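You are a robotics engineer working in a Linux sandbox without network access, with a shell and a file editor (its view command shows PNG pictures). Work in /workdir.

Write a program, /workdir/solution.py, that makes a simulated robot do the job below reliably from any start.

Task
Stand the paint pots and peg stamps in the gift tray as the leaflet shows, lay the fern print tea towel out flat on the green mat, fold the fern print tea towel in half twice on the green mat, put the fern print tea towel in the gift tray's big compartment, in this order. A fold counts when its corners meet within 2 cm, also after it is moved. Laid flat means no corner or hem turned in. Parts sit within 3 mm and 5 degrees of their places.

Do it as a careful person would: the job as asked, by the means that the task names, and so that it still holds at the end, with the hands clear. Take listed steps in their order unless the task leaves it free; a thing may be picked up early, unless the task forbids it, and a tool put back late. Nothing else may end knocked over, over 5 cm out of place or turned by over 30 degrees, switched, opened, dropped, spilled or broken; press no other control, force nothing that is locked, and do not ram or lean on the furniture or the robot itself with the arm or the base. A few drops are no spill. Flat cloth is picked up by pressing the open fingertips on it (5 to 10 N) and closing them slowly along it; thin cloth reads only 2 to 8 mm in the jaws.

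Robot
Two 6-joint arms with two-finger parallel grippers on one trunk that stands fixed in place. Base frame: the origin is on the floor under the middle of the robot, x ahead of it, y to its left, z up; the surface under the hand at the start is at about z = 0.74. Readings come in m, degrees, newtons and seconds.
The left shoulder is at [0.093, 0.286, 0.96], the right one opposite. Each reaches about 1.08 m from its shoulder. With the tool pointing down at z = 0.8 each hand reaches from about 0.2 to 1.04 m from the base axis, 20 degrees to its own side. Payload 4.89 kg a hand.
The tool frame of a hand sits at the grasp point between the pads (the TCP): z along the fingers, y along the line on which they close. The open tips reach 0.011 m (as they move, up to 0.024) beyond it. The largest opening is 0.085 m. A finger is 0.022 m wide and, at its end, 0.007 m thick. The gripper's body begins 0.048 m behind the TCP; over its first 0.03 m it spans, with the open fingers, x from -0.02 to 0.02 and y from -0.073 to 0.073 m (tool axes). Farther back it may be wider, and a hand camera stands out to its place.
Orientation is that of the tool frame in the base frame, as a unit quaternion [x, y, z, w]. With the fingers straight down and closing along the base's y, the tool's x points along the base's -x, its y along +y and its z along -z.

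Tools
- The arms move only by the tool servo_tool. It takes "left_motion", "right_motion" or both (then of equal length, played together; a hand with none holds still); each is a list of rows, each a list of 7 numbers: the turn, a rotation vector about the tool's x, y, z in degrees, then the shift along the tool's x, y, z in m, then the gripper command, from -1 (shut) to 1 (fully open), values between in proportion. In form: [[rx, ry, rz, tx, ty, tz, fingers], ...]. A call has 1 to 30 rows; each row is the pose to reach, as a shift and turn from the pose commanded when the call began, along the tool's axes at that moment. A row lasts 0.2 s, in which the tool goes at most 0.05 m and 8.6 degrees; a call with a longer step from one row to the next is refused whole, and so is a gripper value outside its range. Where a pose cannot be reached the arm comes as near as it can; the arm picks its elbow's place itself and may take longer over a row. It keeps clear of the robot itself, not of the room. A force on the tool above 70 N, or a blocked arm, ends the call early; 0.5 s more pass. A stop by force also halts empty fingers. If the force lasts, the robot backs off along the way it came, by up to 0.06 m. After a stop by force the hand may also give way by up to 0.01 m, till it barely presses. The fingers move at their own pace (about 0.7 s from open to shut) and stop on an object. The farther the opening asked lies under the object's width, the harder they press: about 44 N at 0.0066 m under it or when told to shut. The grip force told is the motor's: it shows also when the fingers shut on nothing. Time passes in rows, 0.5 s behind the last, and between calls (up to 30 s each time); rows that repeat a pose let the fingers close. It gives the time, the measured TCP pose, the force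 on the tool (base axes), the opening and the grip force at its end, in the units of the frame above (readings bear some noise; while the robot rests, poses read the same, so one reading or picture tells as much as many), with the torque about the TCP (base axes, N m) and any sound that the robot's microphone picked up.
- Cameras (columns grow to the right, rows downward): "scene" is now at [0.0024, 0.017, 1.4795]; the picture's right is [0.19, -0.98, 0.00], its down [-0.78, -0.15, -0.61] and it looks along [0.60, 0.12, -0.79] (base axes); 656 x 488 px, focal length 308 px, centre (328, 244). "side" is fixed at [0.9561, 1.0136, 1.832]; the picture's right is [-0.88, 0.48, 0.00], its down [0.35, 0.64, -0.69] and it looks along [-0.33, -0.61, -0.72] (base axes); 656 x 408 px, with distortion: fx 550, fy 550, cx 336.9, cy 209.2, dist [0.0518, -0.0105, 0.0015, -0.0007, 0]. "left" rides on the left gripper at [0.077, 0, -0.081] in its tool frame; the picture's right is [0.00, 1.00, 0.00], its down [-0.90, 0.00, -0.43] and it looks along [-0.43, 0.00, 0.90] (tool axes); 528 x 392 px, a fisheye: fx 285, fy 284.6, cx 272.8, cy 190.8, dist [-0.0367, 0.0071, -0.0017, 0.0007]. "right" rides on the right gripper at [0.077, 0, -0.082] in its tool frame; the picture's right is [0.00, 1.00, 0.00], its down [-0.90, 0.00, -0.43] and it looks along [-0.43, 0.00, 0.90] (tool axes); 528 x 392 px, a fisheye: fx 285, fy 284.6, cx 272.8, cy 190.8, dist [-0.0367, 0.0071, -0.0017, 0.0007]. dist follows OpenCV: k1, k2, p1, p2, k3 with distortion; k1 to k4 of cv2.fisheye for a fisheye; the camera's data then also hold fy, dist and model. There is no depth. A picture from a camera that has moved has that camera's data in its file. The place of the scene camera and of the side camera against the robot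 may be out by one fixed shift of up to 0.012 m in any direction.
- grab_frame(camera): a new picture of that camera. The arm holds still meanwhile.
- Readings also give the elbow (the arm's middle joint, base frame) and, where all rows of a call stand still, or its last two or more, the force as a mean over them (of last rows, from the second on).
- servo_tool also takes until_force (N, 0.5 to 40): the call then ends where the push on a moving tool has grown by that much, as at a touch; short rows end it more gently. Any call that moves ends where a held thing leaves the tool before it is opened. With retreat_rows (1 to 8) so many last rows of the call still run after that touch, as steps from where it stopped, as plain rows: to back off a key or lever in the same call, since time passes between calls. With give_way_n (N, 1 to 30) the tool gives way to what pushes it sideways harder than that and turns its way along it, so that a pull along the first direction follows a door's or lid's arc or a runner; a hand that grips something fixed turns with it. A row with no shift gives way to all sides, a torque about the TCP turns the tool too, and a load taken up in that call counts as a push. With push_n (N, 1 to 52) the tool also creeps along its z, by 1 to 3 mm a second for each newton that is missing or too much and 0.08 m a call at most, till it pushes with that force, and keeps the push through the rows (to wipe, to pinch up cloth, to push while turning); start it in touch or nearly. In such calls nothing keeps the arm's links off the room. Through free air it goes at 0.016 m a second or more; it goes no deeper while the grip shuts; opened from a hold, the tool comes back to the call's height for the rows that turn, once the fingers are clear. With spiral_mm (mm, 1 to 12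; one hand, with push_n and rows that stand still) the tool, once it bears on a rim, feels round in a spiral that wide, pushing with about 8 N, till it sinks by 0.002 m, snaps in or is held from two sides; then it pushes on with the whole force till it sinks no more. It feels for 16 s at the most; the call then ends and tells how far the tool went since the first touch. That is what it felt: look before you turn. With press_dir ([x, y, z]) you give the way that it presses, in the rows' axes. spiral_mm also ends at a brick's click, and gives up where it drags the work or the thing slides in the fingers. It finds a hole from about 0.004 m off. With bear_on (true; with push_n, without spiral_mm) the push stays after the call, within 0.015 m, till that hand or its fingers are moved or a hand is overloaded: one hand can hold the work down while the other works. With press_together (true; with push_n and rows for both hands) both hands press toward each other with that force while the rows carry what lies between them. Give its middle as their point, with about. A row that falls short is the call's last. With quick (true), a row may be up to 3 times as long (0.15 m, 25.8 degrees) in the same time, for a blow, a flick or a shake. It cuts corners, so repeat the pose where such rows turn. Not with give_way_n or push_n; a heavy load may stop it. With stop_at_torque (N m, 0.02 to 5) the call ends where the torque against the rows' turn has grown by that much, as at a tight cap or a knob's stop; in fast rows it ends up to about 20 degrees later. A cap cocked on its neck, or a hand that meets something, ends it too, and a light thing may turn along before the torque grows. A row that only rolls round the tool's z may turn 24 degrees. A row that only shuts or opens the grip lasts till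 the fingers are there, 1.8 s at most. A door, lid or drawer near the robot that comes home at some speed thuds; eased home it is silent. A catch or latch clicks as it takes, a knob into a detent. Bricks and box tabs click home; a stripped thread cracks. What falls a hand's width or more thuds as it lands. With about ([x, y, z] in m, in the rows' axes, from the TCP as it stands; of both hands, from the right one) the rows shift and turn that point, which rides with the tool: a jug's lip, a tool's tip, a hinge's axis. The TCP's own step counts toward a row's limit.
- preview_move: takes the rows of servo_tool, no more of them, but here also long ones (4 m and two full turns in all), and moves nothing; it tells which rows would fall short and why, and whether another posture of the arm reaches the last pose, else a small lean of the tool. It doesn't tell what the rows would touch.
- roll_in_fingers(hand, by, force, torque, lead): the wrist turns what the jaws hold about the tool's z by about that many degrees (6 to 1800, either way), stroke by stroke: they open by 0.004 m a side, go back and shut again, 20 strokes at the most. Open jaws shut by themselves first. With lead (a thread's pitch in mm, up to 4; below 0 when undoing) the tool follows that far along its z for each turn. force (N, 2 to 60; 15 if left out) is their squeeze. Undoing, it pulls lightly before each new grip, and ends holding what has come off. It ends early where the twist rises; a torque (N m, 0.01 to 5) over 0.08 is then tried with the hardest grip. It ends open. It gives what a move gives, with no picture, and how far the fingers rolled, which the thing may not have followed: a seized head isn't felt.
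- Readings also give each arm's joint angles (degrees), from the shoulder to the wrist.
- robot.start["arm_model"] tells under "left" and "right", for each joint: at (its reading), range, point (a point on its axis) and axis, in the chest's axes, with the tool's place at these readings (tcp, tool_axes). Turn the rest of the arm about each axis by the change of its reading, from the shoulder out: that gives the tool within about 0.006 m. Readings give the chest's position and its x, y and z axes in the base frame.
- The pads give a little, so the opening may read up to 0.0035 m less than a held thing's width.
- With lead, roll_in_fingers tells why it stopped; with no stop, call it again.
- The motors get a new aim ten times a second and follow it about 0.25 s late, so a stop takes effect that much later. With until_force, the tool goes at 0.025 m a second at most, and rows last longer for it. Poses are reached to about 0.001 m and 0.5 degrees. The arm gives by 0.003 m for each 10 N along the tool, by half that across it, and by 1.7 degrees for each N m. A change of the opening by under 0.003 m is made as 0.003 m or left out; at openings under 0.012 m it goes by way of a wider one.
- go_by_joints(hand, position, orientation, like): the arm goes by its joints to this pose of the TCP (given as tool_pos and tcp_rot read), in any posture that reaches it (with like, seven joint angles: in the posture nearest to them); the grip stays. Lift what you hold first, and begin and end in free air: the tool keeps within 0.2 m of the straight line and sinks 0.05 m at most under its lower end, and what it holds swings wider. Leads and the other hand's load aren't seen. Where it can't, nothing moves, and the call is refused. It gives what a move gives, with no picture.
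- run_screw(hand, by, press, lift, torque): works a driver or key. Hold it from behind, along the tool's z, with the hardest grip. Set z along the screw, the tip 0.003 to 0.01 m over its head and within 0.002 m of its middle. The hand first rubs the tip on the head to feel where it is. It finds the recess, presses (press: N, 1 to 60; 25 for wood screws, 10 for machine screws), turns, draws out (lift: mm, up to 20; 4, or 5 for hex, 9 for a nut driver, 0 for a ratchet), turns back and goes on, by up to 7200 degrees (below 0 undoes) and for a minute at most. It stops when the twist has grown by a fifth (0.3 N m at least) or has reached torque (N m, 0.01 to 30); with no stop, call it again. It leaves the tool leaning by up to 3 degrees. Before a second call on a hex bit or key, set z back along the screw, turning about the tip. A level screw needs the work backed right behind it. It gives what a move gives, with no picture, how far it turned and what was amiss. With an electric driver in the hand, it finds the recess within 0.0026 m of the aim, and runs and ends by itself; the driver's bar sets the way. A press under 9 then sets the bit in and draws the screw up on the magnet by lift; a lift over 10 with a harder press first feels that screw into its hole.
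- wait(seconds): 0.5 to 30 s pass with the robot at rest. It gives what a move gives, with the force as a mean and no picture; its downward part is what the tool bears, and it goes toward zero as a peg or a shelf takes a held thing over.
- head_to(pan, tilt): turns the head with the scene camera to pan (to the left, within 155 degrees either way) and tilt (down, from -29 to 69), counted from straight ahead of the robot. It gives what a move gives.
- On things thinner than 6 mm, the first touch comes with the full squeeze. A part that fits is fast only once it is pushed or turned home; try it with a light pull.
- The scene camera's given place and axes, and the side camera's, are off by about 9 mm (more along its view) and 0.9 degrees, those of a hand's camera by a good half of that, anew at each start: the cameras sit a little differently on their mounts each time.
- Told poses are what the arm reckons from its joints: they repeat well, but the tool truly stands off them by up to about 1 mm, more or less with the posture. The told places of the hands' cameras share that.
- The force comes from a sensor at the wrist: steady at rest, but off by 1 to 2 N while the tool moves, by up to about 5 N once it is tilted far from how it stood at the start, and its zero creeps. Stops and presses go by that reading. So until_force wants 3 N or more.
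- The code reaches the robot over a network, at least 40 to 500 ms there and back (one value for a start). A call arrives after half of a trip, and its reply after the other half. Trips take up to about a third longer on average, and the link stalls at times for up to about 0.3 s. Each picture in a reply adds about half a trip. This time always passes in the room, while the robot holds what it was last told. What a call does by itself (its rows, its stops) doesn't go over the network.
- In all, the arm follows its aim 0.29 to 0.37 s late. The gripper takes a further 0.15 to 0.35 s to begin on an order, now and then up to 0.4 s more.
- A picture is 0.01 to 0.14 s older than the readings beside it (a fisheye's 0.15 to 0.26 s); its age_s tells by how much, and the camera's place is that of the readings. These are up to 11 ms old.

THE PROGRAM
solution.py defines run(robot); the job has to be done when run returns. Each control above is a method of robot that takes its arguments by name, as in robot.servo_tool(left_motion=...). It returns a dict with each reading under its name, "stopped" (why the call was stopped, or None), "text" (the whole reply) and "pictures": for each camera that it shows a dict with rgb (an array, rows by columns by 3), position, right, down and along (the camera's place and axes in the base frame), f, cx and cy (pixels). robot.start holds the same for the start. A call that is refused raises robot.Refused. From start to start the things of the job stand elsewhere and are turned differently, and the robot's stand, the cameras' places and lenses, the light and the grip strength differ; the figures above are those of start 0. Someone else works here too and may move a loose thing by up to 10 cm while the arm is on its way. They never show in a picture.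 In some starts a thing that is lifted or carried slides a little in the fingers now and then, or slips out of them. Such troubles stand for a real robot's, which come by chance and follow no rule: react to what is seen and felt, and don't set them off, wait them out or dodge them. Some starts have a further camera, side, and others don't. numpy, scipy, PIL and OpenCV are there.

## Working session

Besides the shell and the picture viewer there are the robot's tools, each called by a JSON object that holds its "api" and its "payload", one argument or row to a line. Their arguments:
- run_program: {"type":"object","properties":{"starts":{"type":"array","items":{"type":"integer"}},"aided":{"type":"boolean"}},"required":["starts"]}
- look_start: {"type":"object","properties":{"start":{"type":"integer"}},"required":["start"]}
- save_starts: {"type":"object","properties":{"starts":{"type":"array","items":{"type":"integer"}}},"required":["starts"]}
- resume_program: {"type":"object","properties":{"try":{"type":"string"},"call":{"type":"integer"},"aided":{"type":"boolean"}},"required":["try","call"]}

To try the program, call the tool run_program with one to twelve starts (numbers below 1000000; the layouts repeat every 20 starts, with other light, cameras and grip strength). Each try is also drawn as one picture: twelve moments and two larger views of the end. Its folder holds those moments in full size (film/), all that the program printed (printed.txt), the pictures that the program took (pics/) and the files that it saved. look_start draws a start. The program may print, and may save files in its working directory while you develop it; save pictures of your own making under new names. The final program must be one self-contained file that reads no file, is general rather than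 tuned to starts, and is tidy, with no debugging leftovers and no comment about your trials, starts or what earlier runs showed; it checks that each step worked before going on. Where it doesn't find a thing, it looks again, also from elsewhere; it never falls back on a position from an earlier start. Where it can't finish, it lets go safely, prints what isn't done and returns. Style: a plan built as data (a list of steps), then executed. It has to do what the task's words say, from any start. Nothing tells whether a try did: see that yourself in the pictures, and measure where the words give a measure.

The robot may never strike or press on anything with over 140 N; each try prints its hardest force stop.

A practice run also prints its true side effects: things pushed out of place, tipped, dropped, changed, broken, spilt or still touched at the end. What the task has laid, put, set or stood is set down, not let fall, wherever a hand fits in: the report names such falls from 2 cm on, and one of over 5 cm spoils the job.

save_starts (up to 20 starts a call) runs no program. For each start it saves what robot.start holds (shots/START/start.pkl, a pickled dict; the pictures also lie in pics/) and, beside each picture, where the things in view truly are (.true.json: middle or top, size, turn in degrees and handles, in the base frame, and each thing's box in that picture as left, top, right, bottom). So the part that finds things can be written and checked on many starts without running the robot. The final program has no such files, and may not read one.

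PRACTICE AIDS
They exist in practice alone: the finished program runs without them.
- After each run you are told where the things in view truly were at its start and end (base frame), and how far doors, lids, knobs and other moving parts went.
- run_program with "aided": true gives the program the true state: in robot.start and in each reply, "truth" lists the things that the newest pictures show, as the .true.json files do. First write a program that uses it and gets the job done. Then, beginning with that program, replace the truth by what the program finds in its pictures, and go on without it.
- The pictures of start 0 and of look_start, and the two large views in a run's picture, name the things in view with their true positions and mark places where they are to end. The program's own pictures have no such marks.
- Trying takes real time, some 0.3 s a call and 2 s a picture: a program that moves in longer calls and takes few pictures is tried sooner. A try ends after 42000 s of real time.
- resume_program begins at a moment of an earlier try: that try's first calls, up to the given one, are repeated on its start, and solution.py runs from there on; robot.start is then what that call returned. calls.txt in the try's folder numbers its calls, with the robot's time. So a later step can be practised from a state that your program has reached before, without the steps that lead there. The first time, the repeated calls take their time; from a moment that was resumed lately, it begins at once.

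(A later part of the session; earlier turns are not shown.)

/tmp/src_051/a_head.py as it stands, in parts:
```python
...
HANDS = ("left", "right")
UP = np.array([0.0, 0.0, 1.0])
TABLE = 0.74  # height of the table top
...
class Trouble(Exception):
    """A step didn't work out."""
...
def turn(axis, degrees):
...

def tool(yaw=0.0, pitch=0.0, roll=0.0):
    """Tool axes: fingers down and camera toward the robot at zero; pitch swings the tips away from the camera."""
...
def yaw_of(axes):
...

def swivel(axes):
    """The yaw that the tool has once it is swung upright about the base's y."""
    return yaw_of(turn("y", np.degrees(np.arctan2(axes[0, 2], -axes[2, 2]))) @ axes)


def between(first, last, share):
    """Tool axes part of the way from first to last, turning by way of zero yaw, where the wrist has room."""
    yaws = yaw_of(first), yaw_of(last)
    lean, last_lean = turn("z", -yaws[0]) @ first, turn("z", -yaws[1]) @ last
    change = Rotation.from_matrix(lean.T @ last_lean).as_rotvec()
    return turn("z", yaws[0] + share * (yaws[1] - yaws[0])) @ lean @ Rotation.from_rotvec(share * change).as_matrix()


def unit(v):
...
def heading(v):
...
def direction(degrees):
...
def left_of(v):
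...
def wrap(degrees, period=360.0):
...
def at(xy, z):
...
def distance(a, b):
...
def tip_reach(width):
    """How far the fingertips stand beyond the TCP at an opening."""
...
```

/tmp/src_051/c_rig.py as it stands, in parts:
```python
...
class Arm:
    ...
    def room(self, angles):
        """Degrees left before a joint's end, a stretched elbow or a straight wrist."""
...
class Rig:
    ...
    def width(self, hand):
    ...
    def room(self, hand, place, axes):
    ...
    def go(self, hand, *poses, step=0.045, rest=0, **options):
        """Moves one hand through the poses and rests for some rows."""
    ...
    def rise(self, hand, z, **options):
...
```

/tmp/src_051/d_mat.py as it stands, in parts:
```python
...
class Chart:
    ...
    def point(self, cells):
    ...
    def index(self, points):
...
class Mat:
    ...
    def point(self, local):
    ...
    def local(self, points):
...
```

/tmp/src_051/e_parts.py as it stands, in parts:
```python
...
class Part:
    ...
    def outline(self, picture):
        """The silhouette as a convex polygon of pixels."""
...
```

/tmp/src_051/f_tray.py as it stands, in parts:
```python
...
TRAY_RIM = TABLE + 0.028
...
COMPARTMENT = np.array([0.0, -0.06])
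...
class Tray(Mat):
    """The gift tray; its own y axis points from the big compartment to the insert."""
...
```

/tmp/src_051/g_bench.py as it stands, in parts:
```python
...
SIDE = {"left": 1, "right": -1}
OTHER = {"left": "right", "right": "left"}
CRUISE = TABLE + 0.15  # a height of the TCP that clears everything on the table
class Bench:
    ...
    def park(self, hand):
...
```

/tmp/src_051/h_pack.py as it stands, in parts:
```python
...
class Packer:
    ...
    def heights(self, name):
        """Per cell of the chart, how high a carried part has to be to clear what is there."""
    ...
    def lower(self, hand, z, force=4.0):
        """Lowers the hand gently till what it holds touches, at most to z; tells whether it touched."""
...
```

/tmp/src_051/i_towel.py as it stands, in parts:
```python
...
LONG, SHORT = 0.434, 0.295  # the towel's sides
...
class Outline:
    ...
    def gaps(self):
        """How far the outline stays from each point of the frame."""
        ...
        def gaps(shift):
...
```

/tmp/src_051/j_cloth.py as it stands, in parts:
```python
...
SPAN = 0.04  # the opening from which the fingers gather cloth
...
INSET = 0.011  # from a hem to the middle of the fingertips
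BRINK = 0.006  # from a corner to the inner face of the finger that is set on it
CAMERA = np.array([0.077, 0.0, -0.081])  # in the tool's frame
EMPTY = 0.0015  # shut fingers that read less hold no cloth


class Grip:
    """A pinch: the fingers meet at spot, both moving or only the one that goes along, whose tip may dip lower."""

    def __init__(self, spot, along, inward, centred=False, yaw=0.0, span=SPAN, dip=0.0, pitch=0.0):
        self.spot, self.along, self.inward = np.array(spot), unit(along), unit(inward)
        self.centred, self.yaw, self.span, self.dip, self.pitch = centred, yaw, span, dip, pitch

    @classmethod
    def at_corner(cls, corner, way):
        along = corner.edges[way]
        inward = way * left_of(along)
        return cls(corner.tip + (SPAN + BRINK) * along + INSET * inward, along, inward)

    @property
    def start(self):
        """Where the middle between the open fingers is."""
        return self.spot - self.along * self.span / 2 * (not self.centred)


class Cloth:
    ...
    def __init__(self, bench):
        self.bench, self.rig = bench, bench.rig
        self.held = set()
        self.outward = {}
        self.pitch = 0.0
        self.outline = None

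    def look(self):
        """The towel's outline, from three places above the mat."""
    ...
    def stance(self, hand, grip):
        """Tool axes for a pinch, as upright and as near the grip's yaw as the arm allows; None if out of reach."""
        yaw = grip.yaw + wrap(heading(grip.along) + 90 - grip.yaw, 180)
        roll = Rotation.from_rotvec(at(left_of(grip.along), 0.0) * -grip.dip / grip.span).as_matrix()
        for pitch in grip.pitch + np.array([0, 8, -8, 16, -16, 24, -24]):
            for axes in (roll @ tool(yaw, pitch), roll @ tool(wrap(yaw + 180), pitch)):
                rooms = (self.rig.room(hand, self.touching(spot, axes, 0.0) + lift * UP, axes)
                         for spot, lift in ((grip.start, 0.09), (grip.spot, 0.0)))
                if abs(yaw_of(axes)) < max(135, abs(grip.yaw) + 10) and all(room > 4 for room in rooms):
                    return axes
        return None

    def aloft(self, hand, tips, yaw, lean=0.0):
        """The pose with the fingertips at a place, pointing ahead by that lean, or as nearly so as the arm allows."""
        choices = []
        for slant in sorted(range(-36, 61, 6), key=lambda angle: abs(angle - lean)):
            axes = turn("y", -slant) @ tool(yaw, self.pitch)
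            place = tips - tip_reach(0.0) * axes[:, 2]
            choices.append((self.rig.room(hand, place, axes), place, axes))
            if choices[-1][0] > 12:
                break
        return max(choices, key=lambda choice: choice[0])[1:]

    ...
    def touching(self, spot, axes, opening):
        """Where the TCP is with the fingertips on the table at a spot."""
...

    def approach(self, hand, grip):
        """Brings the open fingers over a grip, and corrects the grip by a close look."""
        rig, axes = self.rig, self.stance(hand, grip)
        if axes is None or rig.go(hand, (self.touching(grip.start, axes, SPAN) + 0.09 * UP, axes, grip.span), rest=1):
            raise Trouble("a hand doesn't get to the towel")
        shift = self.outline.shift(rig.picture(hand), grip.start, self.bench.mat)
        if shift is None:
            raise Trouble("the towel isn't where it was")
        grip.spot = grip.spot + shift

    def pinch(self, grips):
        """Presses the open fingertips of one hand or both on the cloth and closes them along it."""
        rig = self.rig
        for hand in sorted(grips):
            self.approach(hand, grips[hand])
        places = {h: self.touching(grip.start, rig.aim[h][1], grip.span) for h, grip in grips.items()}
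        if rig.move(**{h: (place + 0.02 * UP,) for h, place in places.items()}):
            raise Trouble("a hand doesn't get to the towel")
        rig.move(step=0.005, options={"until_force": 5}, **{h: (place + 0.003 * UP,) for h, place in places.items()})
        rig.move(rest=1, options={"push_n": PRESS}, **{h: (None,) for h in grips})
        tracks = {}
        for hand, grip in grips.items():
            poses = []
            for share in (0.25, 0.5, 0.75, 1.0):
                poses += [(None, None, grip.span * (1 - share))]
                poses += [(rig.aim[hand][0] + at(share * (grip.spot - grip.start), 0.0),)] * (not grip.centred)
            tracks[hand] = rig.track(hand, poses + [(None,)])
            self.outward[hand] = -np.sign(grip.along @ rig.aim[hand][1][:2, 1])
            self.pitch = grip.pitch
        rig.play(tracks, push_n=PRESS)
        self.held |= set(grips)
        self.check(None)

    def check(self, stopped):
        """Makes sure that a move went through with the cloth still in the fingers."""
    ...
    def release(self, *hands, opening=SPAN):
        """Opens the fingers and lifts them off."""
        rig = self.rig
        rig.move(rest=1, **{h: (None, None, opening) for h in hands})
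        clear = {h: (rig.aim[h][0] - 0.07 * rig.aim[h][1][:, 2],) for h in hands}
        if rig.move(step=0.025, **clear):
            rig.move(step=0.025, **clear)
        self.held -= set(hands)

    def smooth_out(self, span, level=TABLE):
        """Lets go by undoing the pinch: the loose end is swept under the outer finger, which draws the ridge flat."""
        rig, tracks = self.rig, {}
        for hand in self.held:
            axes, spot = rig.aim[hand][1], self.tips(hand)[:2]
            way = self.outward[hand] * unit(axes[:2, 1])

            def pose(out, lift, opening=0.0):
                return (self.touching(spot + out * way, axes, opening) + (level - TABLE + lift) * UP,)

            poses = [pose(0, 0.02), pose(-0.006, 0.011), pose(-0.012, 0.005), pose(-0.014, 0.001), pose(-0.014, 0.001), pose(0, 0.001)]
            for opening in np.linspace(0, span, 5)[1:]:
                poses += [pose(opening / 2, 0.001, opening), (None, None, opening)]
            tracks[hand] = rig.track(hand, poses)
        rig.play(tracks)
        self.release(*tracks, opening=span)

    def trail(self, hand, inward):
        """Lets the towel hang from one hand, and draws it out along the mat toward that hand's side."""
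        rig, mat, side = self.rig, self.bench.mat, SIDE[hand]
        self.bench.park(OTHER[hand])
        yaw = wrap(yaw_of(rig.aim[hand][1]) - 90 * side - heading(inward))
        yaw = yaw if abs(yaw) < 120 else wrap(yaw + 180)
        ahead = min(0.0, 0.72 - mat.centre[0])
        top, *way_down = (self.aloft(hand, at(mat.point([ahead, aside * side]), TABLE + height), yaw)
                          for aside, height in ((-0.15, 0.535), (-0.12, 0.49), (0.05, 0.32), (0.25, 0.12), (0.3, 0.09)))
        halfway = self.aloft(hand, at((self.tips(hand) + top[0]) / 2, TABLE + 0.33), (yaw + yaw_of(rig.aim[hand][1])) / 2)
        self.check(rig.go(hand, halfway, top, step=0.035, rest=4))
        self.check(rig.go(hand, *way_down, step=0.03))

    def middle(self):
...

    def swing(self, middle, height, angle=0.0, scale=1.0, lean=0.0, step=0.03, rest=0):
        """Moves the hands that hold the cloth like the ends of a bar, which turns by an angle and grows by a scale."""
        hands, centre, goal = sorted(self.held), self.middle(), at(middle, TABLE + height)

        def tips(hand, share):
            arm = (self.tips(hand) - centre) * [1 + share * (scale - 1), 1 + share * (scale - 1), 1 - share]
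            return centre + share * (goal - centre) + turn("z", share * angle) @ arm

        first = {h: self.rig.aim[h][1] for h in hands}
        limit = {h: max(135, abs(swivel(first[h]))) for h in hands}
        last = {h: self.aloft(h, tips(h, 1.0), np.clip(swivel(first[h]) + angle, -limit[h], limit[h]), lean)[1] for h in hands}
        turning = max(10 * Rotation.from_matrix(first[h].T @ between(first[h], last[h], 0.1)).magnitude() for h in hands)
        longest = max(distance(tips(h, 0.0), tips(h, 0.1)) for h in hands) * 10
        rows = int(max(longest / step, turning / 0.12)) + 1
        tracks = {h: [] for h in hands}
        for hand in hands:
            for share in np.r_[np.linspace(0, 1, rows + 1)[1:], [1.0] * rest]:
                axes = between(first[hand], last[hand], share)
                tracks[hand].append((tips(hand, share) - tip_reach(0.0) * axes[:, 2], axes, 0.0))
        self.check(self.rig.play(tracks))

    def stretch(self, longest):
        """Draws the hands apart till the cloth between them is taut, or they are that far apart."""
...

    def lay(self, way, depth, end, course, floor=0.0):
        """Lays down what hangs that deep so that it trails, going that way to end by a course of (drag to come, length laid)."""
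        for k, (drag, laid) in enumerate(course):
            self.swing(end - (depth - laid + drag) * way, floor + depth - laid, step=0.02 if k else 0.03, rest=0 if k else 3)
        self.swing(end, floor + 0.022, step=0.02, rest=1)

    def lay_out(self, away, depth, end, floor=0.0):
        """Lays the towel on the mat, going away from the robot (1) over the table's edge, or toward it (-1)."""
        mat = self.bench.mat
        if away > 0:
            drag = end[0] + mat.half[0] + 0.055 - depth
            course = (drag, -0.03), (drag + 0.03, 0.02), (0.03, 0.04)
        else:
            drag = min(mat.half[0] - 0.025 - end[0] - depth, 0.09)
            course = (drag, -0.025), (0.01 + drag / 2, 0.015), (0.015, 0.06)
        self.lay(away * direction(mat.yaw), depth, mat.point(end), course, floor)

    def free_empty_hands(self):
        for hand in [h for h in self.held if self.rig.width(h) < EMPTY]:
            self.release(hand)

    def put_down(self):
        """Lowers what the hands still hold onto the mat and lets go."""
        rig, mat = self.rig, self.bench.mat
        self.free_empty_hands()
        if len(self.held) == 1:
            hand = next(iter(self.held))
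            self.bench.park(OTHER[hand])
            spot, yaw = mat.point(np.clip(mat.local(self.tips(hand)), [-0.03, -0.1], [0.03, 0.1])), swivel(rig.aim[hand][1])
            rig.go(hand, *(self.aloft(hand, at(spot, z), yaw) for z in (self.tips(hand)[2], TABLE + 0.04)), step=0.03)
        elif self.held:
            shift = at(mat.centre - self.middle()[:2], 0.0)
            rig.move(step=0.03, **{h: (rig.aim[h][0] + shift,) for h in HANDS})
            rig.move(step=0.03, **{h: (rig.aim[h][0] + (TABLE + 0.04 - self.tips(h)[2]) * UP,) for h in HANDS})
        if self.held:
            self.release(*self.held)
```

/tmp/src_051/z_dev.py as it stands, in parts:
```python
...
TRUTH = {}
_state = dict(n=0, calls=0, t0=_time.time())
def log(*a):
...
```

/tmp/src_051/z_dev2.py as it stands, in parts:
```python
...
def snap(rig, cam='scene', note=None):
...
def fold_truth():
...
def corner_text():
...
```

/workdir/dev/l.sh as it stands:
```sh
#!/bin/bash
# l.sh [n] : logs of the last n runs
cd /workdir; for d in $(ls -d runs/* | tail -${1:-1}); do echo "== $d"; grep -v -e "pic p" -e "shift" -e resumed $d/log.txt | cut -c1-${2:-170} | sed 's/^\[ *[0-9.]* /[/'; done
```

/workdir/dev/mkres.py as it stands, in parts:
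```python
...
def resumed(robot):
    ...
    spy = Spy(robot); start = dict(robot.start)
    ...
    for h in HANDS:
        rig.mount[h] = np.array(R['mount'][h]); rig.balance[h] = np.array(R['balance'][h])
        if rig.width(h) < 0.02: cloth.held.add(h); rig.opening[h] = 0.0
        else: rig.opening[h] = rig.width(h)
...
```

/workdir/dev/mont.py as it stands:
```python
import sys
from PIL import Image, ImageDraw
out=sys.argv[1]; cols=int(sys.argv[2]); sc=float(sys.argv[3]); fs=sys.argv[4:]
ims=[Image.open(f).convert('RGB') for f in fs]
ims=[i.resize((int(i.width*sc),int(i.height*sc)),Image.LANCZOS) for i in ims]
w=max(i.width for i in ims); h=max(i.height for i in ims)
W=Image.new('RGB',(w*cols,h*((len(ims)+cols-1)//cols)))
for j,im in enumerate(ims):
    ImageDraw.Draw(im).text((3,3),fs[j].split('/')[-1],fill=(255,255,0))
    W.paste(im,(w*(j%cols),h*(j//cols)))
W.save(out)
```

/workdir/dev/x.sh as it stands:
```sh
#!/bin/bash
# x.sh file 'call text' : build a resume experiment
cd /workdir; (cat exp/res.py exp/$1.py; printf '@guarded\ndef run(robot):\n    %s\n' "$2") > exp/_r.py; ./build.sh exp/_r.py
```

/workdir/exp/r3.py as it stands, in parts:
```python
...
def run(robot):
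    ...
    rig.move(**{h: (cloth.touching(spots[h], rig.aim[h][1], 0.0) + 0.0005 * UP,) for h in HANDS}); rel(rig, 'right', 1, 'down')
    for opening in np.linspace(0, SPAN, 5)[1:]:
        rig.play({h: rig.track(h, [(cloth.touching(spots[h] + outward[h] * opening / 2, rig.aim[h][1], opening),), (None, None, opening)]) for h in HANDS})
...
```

View /workdir/dev/m.png

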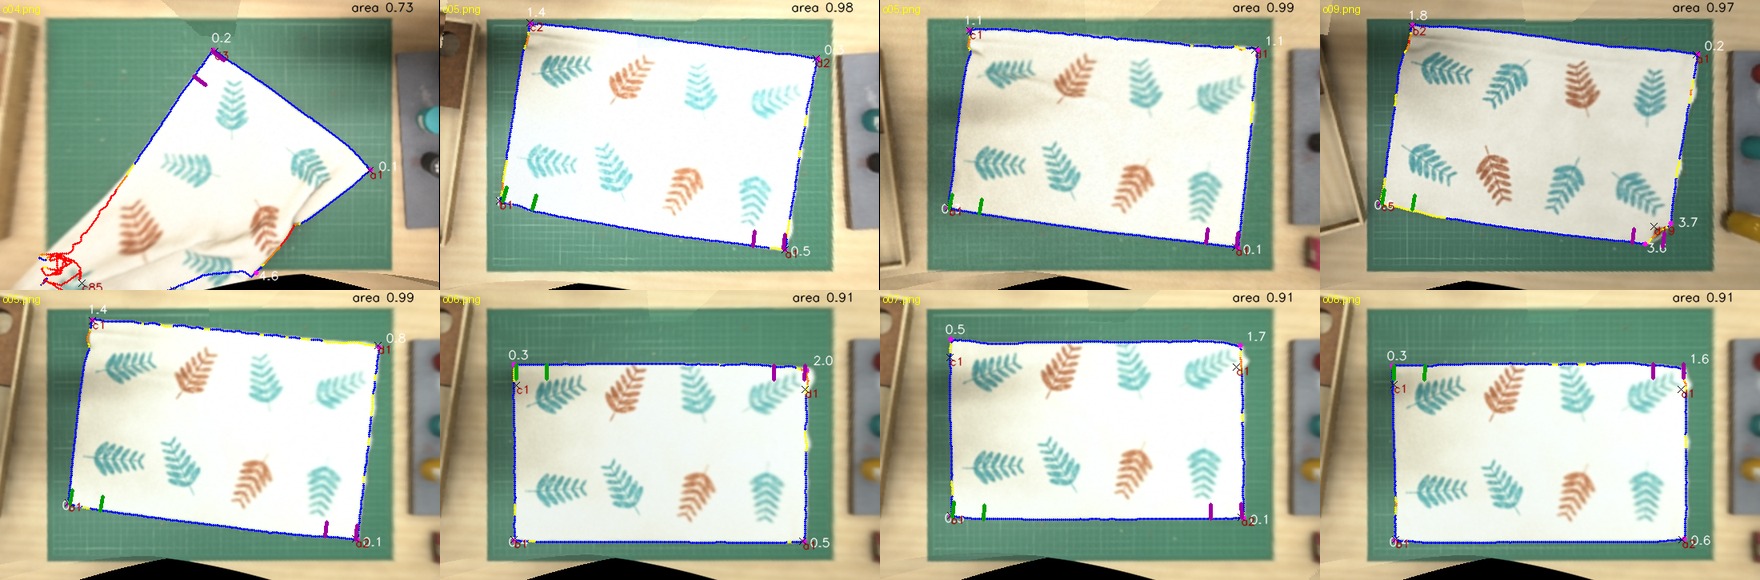

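```bash
cd /workdir; python - <<'EOF'
s=open('src/j_cloth.py').read()
def rep(a,b,n=1):
    global s
    assert s.count(a)>=1,(a,s.count(a))
    s=s.replace(a,b)
rep('''EMPTY = 0.0015  # shut fingers that read less hold no cloth
''','''EMPTY = 0.0015  # shut fingers that read less hold no cloth
MARGIN = 0.03  # from the mat to the table's front edge
UPRIGHT = np.zeros(2)
''')
rep('''only the one that goes along, whose tip may dip lower."""

    def __init__(self, spot, along, inward, centred=False, yaw=0.0, span=SPAN, dip=0.0, pitch=0.0):''','''only the one that goes along."""

    def __init__(self, spot, along, inward, centred=False, yaw=0.0, span=SPAN, pitch=0.0):''')
rep("self.centred, self.yaw, self.span, self.dip, self.pitch = centred, yaw, span, dip, pitch","self.centred, self.yaw, self.span, self.pitch = centred, yaw, span, pitch")
rep('''        self.held = set()
        self.outward = {}
        self.pitch = 0.0
''','''        self.held = {}  # the grip of each hand that holds the towel
        self.outward = {}
''')
rep('''        roll = Rotation.from_rotvec(at(left_of(grip.along), 0.0) * -grip.dip / grip.span).as_matrix()
''','')
rep("for axes in (roll @ tool(yaw, pitch), roll @ tool(wrap(yaw + 180), pitch)):","for axes in (tool(yaw, pitch), tool(wrap(yaw + 180), pitch)):")
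rep('''    def aloft(self, hand, tips, yaw, lean=0.0):
        """The pose with the fingertips at a place, pointing ahead by that lean, or as nearly so as the arm allows."""
        choices = []
        for slant in sorted(range(-36, 61, 6), key=lambda angle: abs(angle - lean)):
            axes = turn("y", -slant) @ tool(yaw, self.pitch)
''','''    def aloft(self, hand, tips, yaw, lean=UPRIGHT):
        """The pose with the fingertips at a place, leaning as told or as nearly so as the arm allows."""
        choices = []
        for slant in sorted(range(-36, 61, 6), key=abs):
            axes = leaning([slant, 0]) @ leaning(lean) @ tool(yaw, self.held[hand].pitch)
''')
rep('''    def approach(self, hand, grip):
        """Brings the open fingers over a grip, and corrects the grip by a close look."""
        rig, axes = self.rig, self.stance(hand, grip)
        if axes is None or rig.go(hand, (self.touching(grip.start, axes, SPAN) + 0.09 * UP, axes, grip.span), rest=1):
''','''    def approach(self, hand, grip, axes):
        """Brings the open fingers over a grip, and corrects the grip by a close look."""
        rig = self.rig
        if axes is None or rig.go(hand, (self.touching(grip.start, axes, SPAN) + 0.09 * UP, axes, grip.span), rest=1):
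''')
rep('''        grip.spot = grip.spot + shift
''','''        grip.spot, grip.yaw = grip.spot + shift, yaw_of(axes)
''')
rep("self.approach(hand, grips[hand])","self.approach(hand, grips[hand], self.stance(hand, grips[hand]))")
rep('''            self.pitch = grip.pitch
''','')
rep('''        self.held |= set(grips)
        self.check(None)
''','''        self.held.update(grips)
        self.check(None)

    def scoop(self, hand, edge, outward):
        """Slides one finger along the mat under a raised edge, and closes the other one on it."""
        rig, grip = self.rig, Grip(edge, outward, -outward, centred=True, span=0.034)
        for tilt in (40, 35, 30, 25):
            axes = leaning(-tilt * outward) @ tool(wrap(heading(outward) - 90))
            if all(rig.room(hand, self.touching(edge + 0.02 * outward, axes, 0.0) + lift * UP, axes) > 4 for lift in (0.0, 0.09)):
                break
        self.approach(hand, grip, axes)
        under = axes[:, 1] * np.sign(axes[:2, 1] @ outward)

        def jaw(out, opening):
            """The TCP's place with the lower fingertip on the table, that far outside the edge."""
            tip = at(grip.spot + out * outward, TABLE - 0.007 * under[2])
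            return tip - under * opening / 2 - tip_reach(opening) * axes[:, 2]

        start = jaw(0.012, grip.span)
        if rig.go(hand, (start + 0.012 * UP,)):
            raise Trouble("a hand doesn't get to the towel")
        rig.go(hand, (start - 0.004 * UP,), step=0.004, until_force=4)
        lift = (rig.aim[hand][0][2] - start[2] + 0.0012) * UP
        poses = [(start + lift,), (jaw(-SCOOP, grip.span) + lift,), (None,)]
        for opening in np.linspace(grip.span, 0, 5)[1:]:
            poses += [(None, None, opening), (jaw(-SCOOP, max(opening, 0.006)) + lift,)]
        stopped = rig.go(hand, *poses, step=0.006, rest=2)
        self.held[hand] = grip
        self.check(stopped)
''')
rep('''BRINK = 0.006''','''SCOOP = 0.014  # how far a finger slides under an edge
BRINK = 0.006''')
rep('''        self.held -= set(hands)
''','''        self.held = {h: grip for h, grip in self.held.items() if h not in hands}
''')
rep('''    def smooth_out(self, span, level=TABLE):''','''    def smooth_out(self):''')
rep("+ (level - TABLE + lift) * UP,)","+ lift * UP,)")
rep("np.linspace(0, span, 5)[1:]","np.linspace(0, SPAN, 5)[1:]")
rep("self.release(*tracks, opening=span)","self.release(*tracks)")
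rep('''        rig, mat, side = self.rig, self.bench.mat, SIDE[hand]
        self.bench.park(OTHER[hand])
        yaw = wrap(yaw_of(rig.aim[hand][1]) - 90 * side - heading(inward))
''','''        rig, mat, side, grip = self.rig, self.bench.mat, SIDE[hand], self.held[hand]
        self.bench.park(OTHER[hand])
        yaw = wrap(grip.yaw - 90 * side - heading(inward))
''')
rep('''(yaw + yaw_of(rig.aim[hand][1])) / 2)
''','''(yaw + grip.yaw) / 2)
        grip.yaw = yaw
''')
rep("scale=1.0, lean=0.0, step=0.03, rest=0):","scale=1.0, lean=UPRIGHT, step=0.03, rest=0):")
rep('''        limit = {h: max(135, abs(swivel(first[h]))) for h in hands}
        last = {h: self.aloft(h, tips(h, 1.0), np.clip(swivel(first[h]) + angle, -limit[h], limit[h]), lean)[1] for h in hands}
''','''        for grip in self.held.values():
            limit = max(150, abs(grip.yaw))
            grip.yaw = np.clip(grip.yaw + angle, -limit, limit)
        last = {h: self.aloft(h, tips(h, 1.0), self.held[h].yaw, lean)[1] for h in hands}
''')
i=s.index("    def lay(self, way"); j=s.index("    def free_empty_hands")
s=s[:i]+'''    def lay_out(self, away, depth, end, floor=0.0):
        """Lays down what hangs that deep so that it trails: away from the robot (1) over the table's edge, or toward it (-1)."""
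        mat = self.bench.mat
        if away > 0:
            drag = end[0] + mat.half[0] + MARGIN + 0.025 - depth
            course = (drag, -0.03), (drag + 0.03, 0.02), (0.03, 0.04)
        else:
            drag = min(mat.half[0] - 0.025 - end[0] - depth, 0.09)
            course = (drag, -0.025), (0.01 + drag / 2, 0.015), (0.015, 0.06)
        for k, (to_drag, laid) in enumerate(course):
            spot = mat.point([end[0] - away * (depth - laid + to_drag), end[1]])
            self.swing(spot, floor + depth - laid, step=0.02 if k else 0.03, rest=0 if k else 3)
        self.swing(mat.point(end), floor + 0.022, step=0.02, rest=1)

'''+s[j:]
rep('''            spot, yaw = mat.point(np.clip(mat.local(self.tips(hand)), [-0.03, -0.1], [0.03, 0.1])), swivel(rig.aim[hand][1])
            rig.go(hand, *(self.aloft(hand, at(spot, z), yaw) for z in (self.tips(hand)[2], TABLE + 0.04)), step=0.03)
''','''            tips = self.tips(hand)
            spot = mat.point(np.clip(mat.local(tips), [-0.03, -0.1], [0.03, 0.1]))
            high = max(tips[2], TABLE + 0.35 * (distance(spot, tips[:2]) > 0.15))
            way = at(tips, high), at(spot, high), at(spot, TABLE + 0.04)
            rig.go(hand, *(self.aloft(hand, place, self.held[hand].yaw) for place in way), step=0.03)
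''')
open('src/j_cloth.py','w').write(s)
s=open('src/a_head.py').read()
i=s.index("def swivel"); j=s.index("def between")
s=s[:i]+'''def leaning(lean):
    """The turn that swings fingers which point down toward a level vector, by as many degrees as it is long."""
    return Rotation.from_rotvec([lean[1], -lean[0], 0.0], degrees=True).as_matrix()


'''+s[j:]
open('src/a_head.py','w').write(s)
EOF
cat > src/l_fold.py <<'EOF'
# ---------------------------------------------------------------- folding the towel and putting it in the tray

ASKEW = 12.0  # the turn with which the strip is laid, which keeps the arms apart at the second fold
SPINE = 50.0  # the way that the second fold's crease is laid to face, for the left hand to get under it


def fits(outline, width, length):
    """Whether an outline is a rectangle whose sides lie within the (least, most) of a width and a length."""
    least, most = np.array([width, width, length, length]).T
    return bool((least < outline.sides()).all() and (outline.sides() < most).all() and outline.gaps().max() < 0.02)


def is_strip(outline):
    return fits(outline, (0.138, 0.159), (0.42, 0.448))


def is_quarter(outline):
    return fits(outline, (0.138, 0.167), (0.204, 0.231))


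class Folder:
    """Folds by pinching up both ends of the middle line and drawing the hanging halves onto the mat together."""

    def __init__(self, cloth):
        self.cloth, self.rig, self.bench = cloth, cloth.rig, cloth.bench

    def side(self, angle):
        """The middle and the outward normal of the towel's side that faces most nearly that way on the mat."""
        frame, way = self.cloth.outline.frame(), direction(self.bench.mat.yaw + angle)
        sides = [((first + last) / 2, left_of(unit(first - last))) for first, last in zip(frame, np.roll(frame, -1, 0))]
        return max(sides, key=lambda side: side[1] @ way)

    def pinch_line(self, left, right, span, pitch=0.0):
        """Gathers a ridge at two spots on the line of the fold."""
        inward = {"left": unit(right - left), "right": unit(left - right)}
        self.cloth.pinch({h: Grip(spot, left_of(inward[h]), inward[h], True, heading(inward[h]), span, pitch)
                          for h, spot in zip(HANDS, (left, right))})

    def comb(self, depth, aside):
        """Hangs the halves beyond the table's front edge and draws them over it, which keeps their hems together."""
        cloth, mat = self.cloth, self.bench.mat
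        edge = -mat.half[0] - MARGIN
        cloth.swing(cloth.middle(), depth + 0.04, rest=2)
        cloth.swing(cloth.middle(), depth + 0.04, wrap(mat.yaw + 90 - heading(cloth.bar())))
        cloth.swing(mat.point([edge - 0.05, aside]), depth + 0.04)
        cloth.swing(mat.point([edge - 0.05, aside]), 0.025, rest=2)
        cloth.swing(mat.point([edge + depth, aside]), 0.018, step=0.015)

    def settle(self, is_neat):
        self.cloth.release(*HANDS, opening=0.026)
        if not is_neat(self.cloth.look()):
            raise Trouble("the corners of the fold don't meet")

    def first(self):
        """Brings the long hems together; the crease is drawn taut so that it gets no pleat."""
        cloth, mat, span = self.cloth, self.bench.mat, 0.07
        self.pinch_line(*(middle - 0.016 * outward for middle, outward in (self.side(90), self.side(-90))), span)
        spread = cloth.spread()
        cloth.swing(cloth.middle(), 0.03)
        cloth.stretch(spread + 0.025)
        self.comb((SHORT - span) / 2, 0.0)
        cloth.swing(mat.point([-0.018, 0.0]), 0.013, ASKEW, lean=-30 * direction(mat.yaw + ASKEW), step=0.015)
        self.settle(is_strip)

    def second(self):
        """Brings the strip's ends together; only a narrow pinch takes up both of its layers evenly."""
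        cloth, mat, span, steps = self.cloth, self.bench.mat, 0.042, 4
        hems, outward = self.side(180)
        self.pinch_line(hems - (cloth.outline.sides()[:2].mean() - 0.025) * outward, hems - 0.016 * outward, span, 8.0)
        self.comb((LONG - span) / 2, -0.06 - mat.centre[1])
        pivot = cloth.middle()[:2] - 0.15 * direction(mat.yaw)
        for share in np.linspace(0, 1, steps + 1)[1:]:
            way = direction(mat.yaw + share * SPINE)
            pivot = pivot + 0.11 / steps * way
            cloth.swing(pivot + 0.15 * way, 0.018 - 0.005 * share, SPINE / steps, lean=-15 * share * way, step=0.015)
        self.settle(is_quarter)

    def way_in(self, outward):
        """The way along the big compartment that the left hand can best take the towel's crease."""
        cloth, tray = self.cloth, self.bench.tray

        def merit(way):
            yaw = cloth.held["left"].yaw + wrap(heading(way) - heading(outward))
            places = [at(tray.point(COMPARTMENT) + along * way, TABLE + height) for along, height in ((-0.17, 0.28), (0.1, 0.04))]
            return min(20, *(self.rig.room("left", place, tool(yaw)) for place in places)) - 0.1 * abs(yaw)

        return max((direction(tray.yaw), direction(tray.yaw + 180)), key=merit)

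    def stow(self):
        """Takes all layers at the second crease, and draws the towel over the tray's rim into the big compartment."""
        cloth, tray = self.cloth, self.bench.tray
        crease, outward = self.side(SPINE)
        length = cloth.outline.sides()[2:].mean()
        self.bench.park("right")
        self.rig.rise("left", CRUISE)
        cloth.scoop("left", crease, outward)
        depth, way = length - SCOOP, self.way_in(outward)
        rim, lean = tray.point(COMPARTMENT) - tray.half[0] * way, -STOW_LEAN * way
        cloth.swing(cloth.middle()[:2] - 0.15 * depth * outward, 0.5 * depth, step=0.02)
        cloth.swing(cloth.middle()[:2] - 0.4 * depth * outward, depth + 0.07, step=0.02)
        cloth.swing(rim - 0.035 * way, depth + 0.07, wrap(heading(way) - heading(outward)), lean=lean)
        cloth.swing(rim - 0.035 * way, depth + 0.008, lean=lean, rest=3)
        for along, height in ((0.23, 0.85), (0.45, 0.72), (0.65, 0.45), (0.76, 0.2)):
            cloth.swing(rim + along * depth * way, TRAY_RIM - TABLE + height * depth, lean=lean, step=0.015)
        cloth.swing(tray.point(COMPARTMENT) + (depth - length / 2 - 0.002) * way, 0.02, lean=lean, step=0.012)
        cloth.release("left", opening=0.02)

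STOW_LEAN = 25.0

EOF
python - <<'EOF'
s=open('/workdir/dev/mkres.py').read()
s=s.replace("cloth.held.add(h); rig.opening[h] = 0.0","cloth.held[h] = Grip([0, 0], [0, 1], [1, 0], yaw=yaw_of(rig.aim[h][1])); rig.opening[h] = 0.0")
open('/workdir/dev/mkres.py','w').write(s)
EOF
python dev/mkres.py >/dev/null
cat > exp/r15.py <<'EOF'
def legs(rig, what, hands, cam=None):
    snap(rig, cam or hands[0]); C = np.array(TRUTH['fern print tea towel']['own_corners']); txt = ''
    tips = {h: rig.pose(h)[0] + tip_reach(rig.width(h)) * rig.pose(h)[1][:, 2] for h in hands}
    bar = unit(tips['left'] - tips['right']) if len(hands) > 1 else rig.pose(hands[0])[1][:, 0]
    d = (C - np.mean(list(tips.values()), 0)) * 1000; out = d @ bar; leg = np.linalg.norm(d - np.outer(out, bar), axis=1)
    log(f"s{_state['s']:02d}", what, [round(rig.width(h) * 1000, 1) for h in hands], ' '.join(f"{'abcd'[k]}{leg[k]:.0f}/{out[k]:.0f}" for k in range(4)))
def true_tray(rig):
    snap(rig, 'scene'); t = TRUTH['gift tray']; return Tray(t['centre'][:2], t['yaw'])
def in_tray(tray):
    C = np.array(TRUTH['fern print tea towel']['own_corners']); m = np.array(TRUTH['fern print tea towel']['centre'])
    return f"mid {(tray.local(m) - COMPARTMENT) * 1000} z {np.round(C[:, 2] * 1000 - 745).astype(int).tolist()} top {TRUTH['fern print tea towel']['top_z']}"
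_comb = Folder.comb
def _spy_comb(self, *a):
    _comb(self, *a); legs(self.rig, 'combed', HANDS)
Folder.comb = _spy_comb
def finish(bench, cloth, first):
    f = Folder(cloth); bench.tray = true_tray(bench.rig); cloth.look()
    for step in (f.first, f.second)[first:]:
        try: step()
        except Trouble as e: print(e); log('TROUBLE', e); cloth.put_down()
        o = cloth.outline; log('FOLD', fold_truth(), o.sides() * 1000, o.gaps() * 1000, corner_text()); print(fold_truth())
    spine, outward = f.side(SPINE); log('spine', spine * 1000, heading(outward), o.heights[np.abs((o.points - spine) @ outward) < 0.008][::10] * 1000)
    f.stow(); bench.look('left', bench.tray.point(COMPARTMENT)); log('STOWED', fold_truth(), in_tray(bench.tray)); print(fold_truth())
EOF
dev/x.sh r15 'name, bench, rig, cloth = resumed(robot); finish(bench, cloth, 1)'
```

```text
2053 solution.py
```

{"api": "resume_program", "payload": {
  "try": "045_start0",
  "call": 174,
  "aided": true
}}

```text
start 0: the program ran to its end; ended at 463 s after 54 calls; force stops 0; side effects: none; picture: runs/052_start0/film.png
truly, at the start (base frame, m): gift tray middle [0.612, 0.49, 0.754], turned -98.0 degrees; teal fabric paint pot middle [0.612, -0.24, 0.771], turned -87.0 degrees; yellow fabric paint pot middle [0.47, -0.307, 0.771], turned 51.0 degrees; pink fabric paint pot middle [0.711, -0.329, 0.771], turned -5.0 degrees; blue fabric paint pot middle [0.679, -0.273, 0.771], turned -115.0 degrees; green peg stamp middle [0.555, -0.323, 0.771], turned 93.0 degrees; red peg stamp middle [0.611, -0.309, 0.771], turned 152.0 degrees; black peg stamp middle [0.55, -0.244, 0.771], turned 173.0 degrees; fern print tea towel middle [0.574, -0.001, 0.761], its own corners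 [[0.685, 0.059, 0.75], [0.612, -0.033, 0.741], [0.479, -0.048, 0.741], [0.48, 0.116, 0.744]], 24% lying open; green mat top [0.575, 0.07, 0.74], turned -90.0 degrees; gift tray's big compartment top [0.552, 0.498, 0.745], turned -98.0 degrees; small parts board middle [0.584, -0.282, 0.744], turned -87.0 degrees; gift set leaflet middle [0.902, 0.068, 0.873], turned -89.0 degrees
truly, at the end (base frame, m): gift tray middle [0.612, 0.49, 0.754], turned -98.0 degrees; teal fabric paint pot middle [0.612, -0.24, 0.771], turned -87.0 degrees; yellow fabric paint pot middle [0.47, -0.307, 0.771], turned 51.0 degrees; pink fabric paint pot middle [0.711, -0.329, 0.771], turned -5.0 degrees; blue fabric paint pot middle [0.679, -0.273, 0.771], turned -115.0 degrees; green peg stamp middle [0.555, -0.323, 0.771], turned 93.0 degrees; red peg stamp middle [0.611, -0.309, 0.771], turned 152.0 degrees; black peg stamp middle [0.55, -0.244, 0.771], turned 173.0 degrees; fern print tea towel middle [0.552, 0.493, 0.748], its own corners [[0.613, 0.386, 0.746], [0.604, 0.381, 0.749], [0.601, 0.377, 0.748], [0.608, 0.379, 0.747]], 26% lying open; green mat top [0.575, 0.07, 0.74], turned -90.0 degrees; gift tray's big compartment top [0.552, 0.498, 0.745], turned -98.0 degrees; small parts board middle [0.584, -0.282, 0.744], turned -87.0 degrees
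ab 12 cd 6 bc 2 da 15 ac 13 bd 5
ab 11 cd 7 bc 5 da 9 ac 15 bd 5
t 462.8 real 440
```

```bash
cd /workdir; dev/l.sh 1 200; R=$(ls -d runs/* | tail -1); python dev/mont.py dev/m.png 2 0.8 $R/o02.png $(ls $R/p*.png | tail -1)
```

```text
== runs/052_start0
[c7] o01 area 0.51 [0.3, 0.5, 0.6, 0.7] [154. 441.] T [[483, -166, 743], [391, 258, 741], [395, 263, 741], [484, -165, 741]] open 0.51 top 0.748 sides [434, 6, 437, 2]
[c16] pinch left [552.2  71.3] yaw -168 tilt 8 w 0.0025 took 27 b [-116, -200, 17]
[c16] pinch right [448.3  49.1] yaw 12 tilt 8 w 0.0047 took 27 b [12, 199, 3]
[c22] s02 combed [2.5, 4.4] a186/-71 b197/-68 c198/-68 d198/-63
[c36] o02 area 0.26 [0.9, 1.1, 1.5, 1.9] [223. 152.] T [[522, -80, 741], [512, -87, 743], [512, -88, 741], [508, -84, 741]] open 0.26 top 0.759 sides [12, 2, 6, 15]
[c36] FOLD ab 12 cd 6 bc 2 da 15 ac 13 bd 5 [150.6 150.6 217.5 220.9] [3.9 3.4 7.4 5. ] a(522,-80,1) b(512,-87,3) c(512,-88,1) d(508,-84,1)
[c36] spine [599.  122.1] 50.65880065363159 [ 7.7 10.2  9.5 10.1  9.9 12.2 13.3 13.2]
[c40]    stop: stopped in row 4 (left hand): touch  ([0.6086, 0.1314, 0.7719], [-1.1, -0.3, 0.5], 0.034)
[c54] STOWED ab 11 cd 7 bc 5 da 9 ac 15 bd 5 mid [5.4 0.2] z [1, 4, 3, 2] top 0.759
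```

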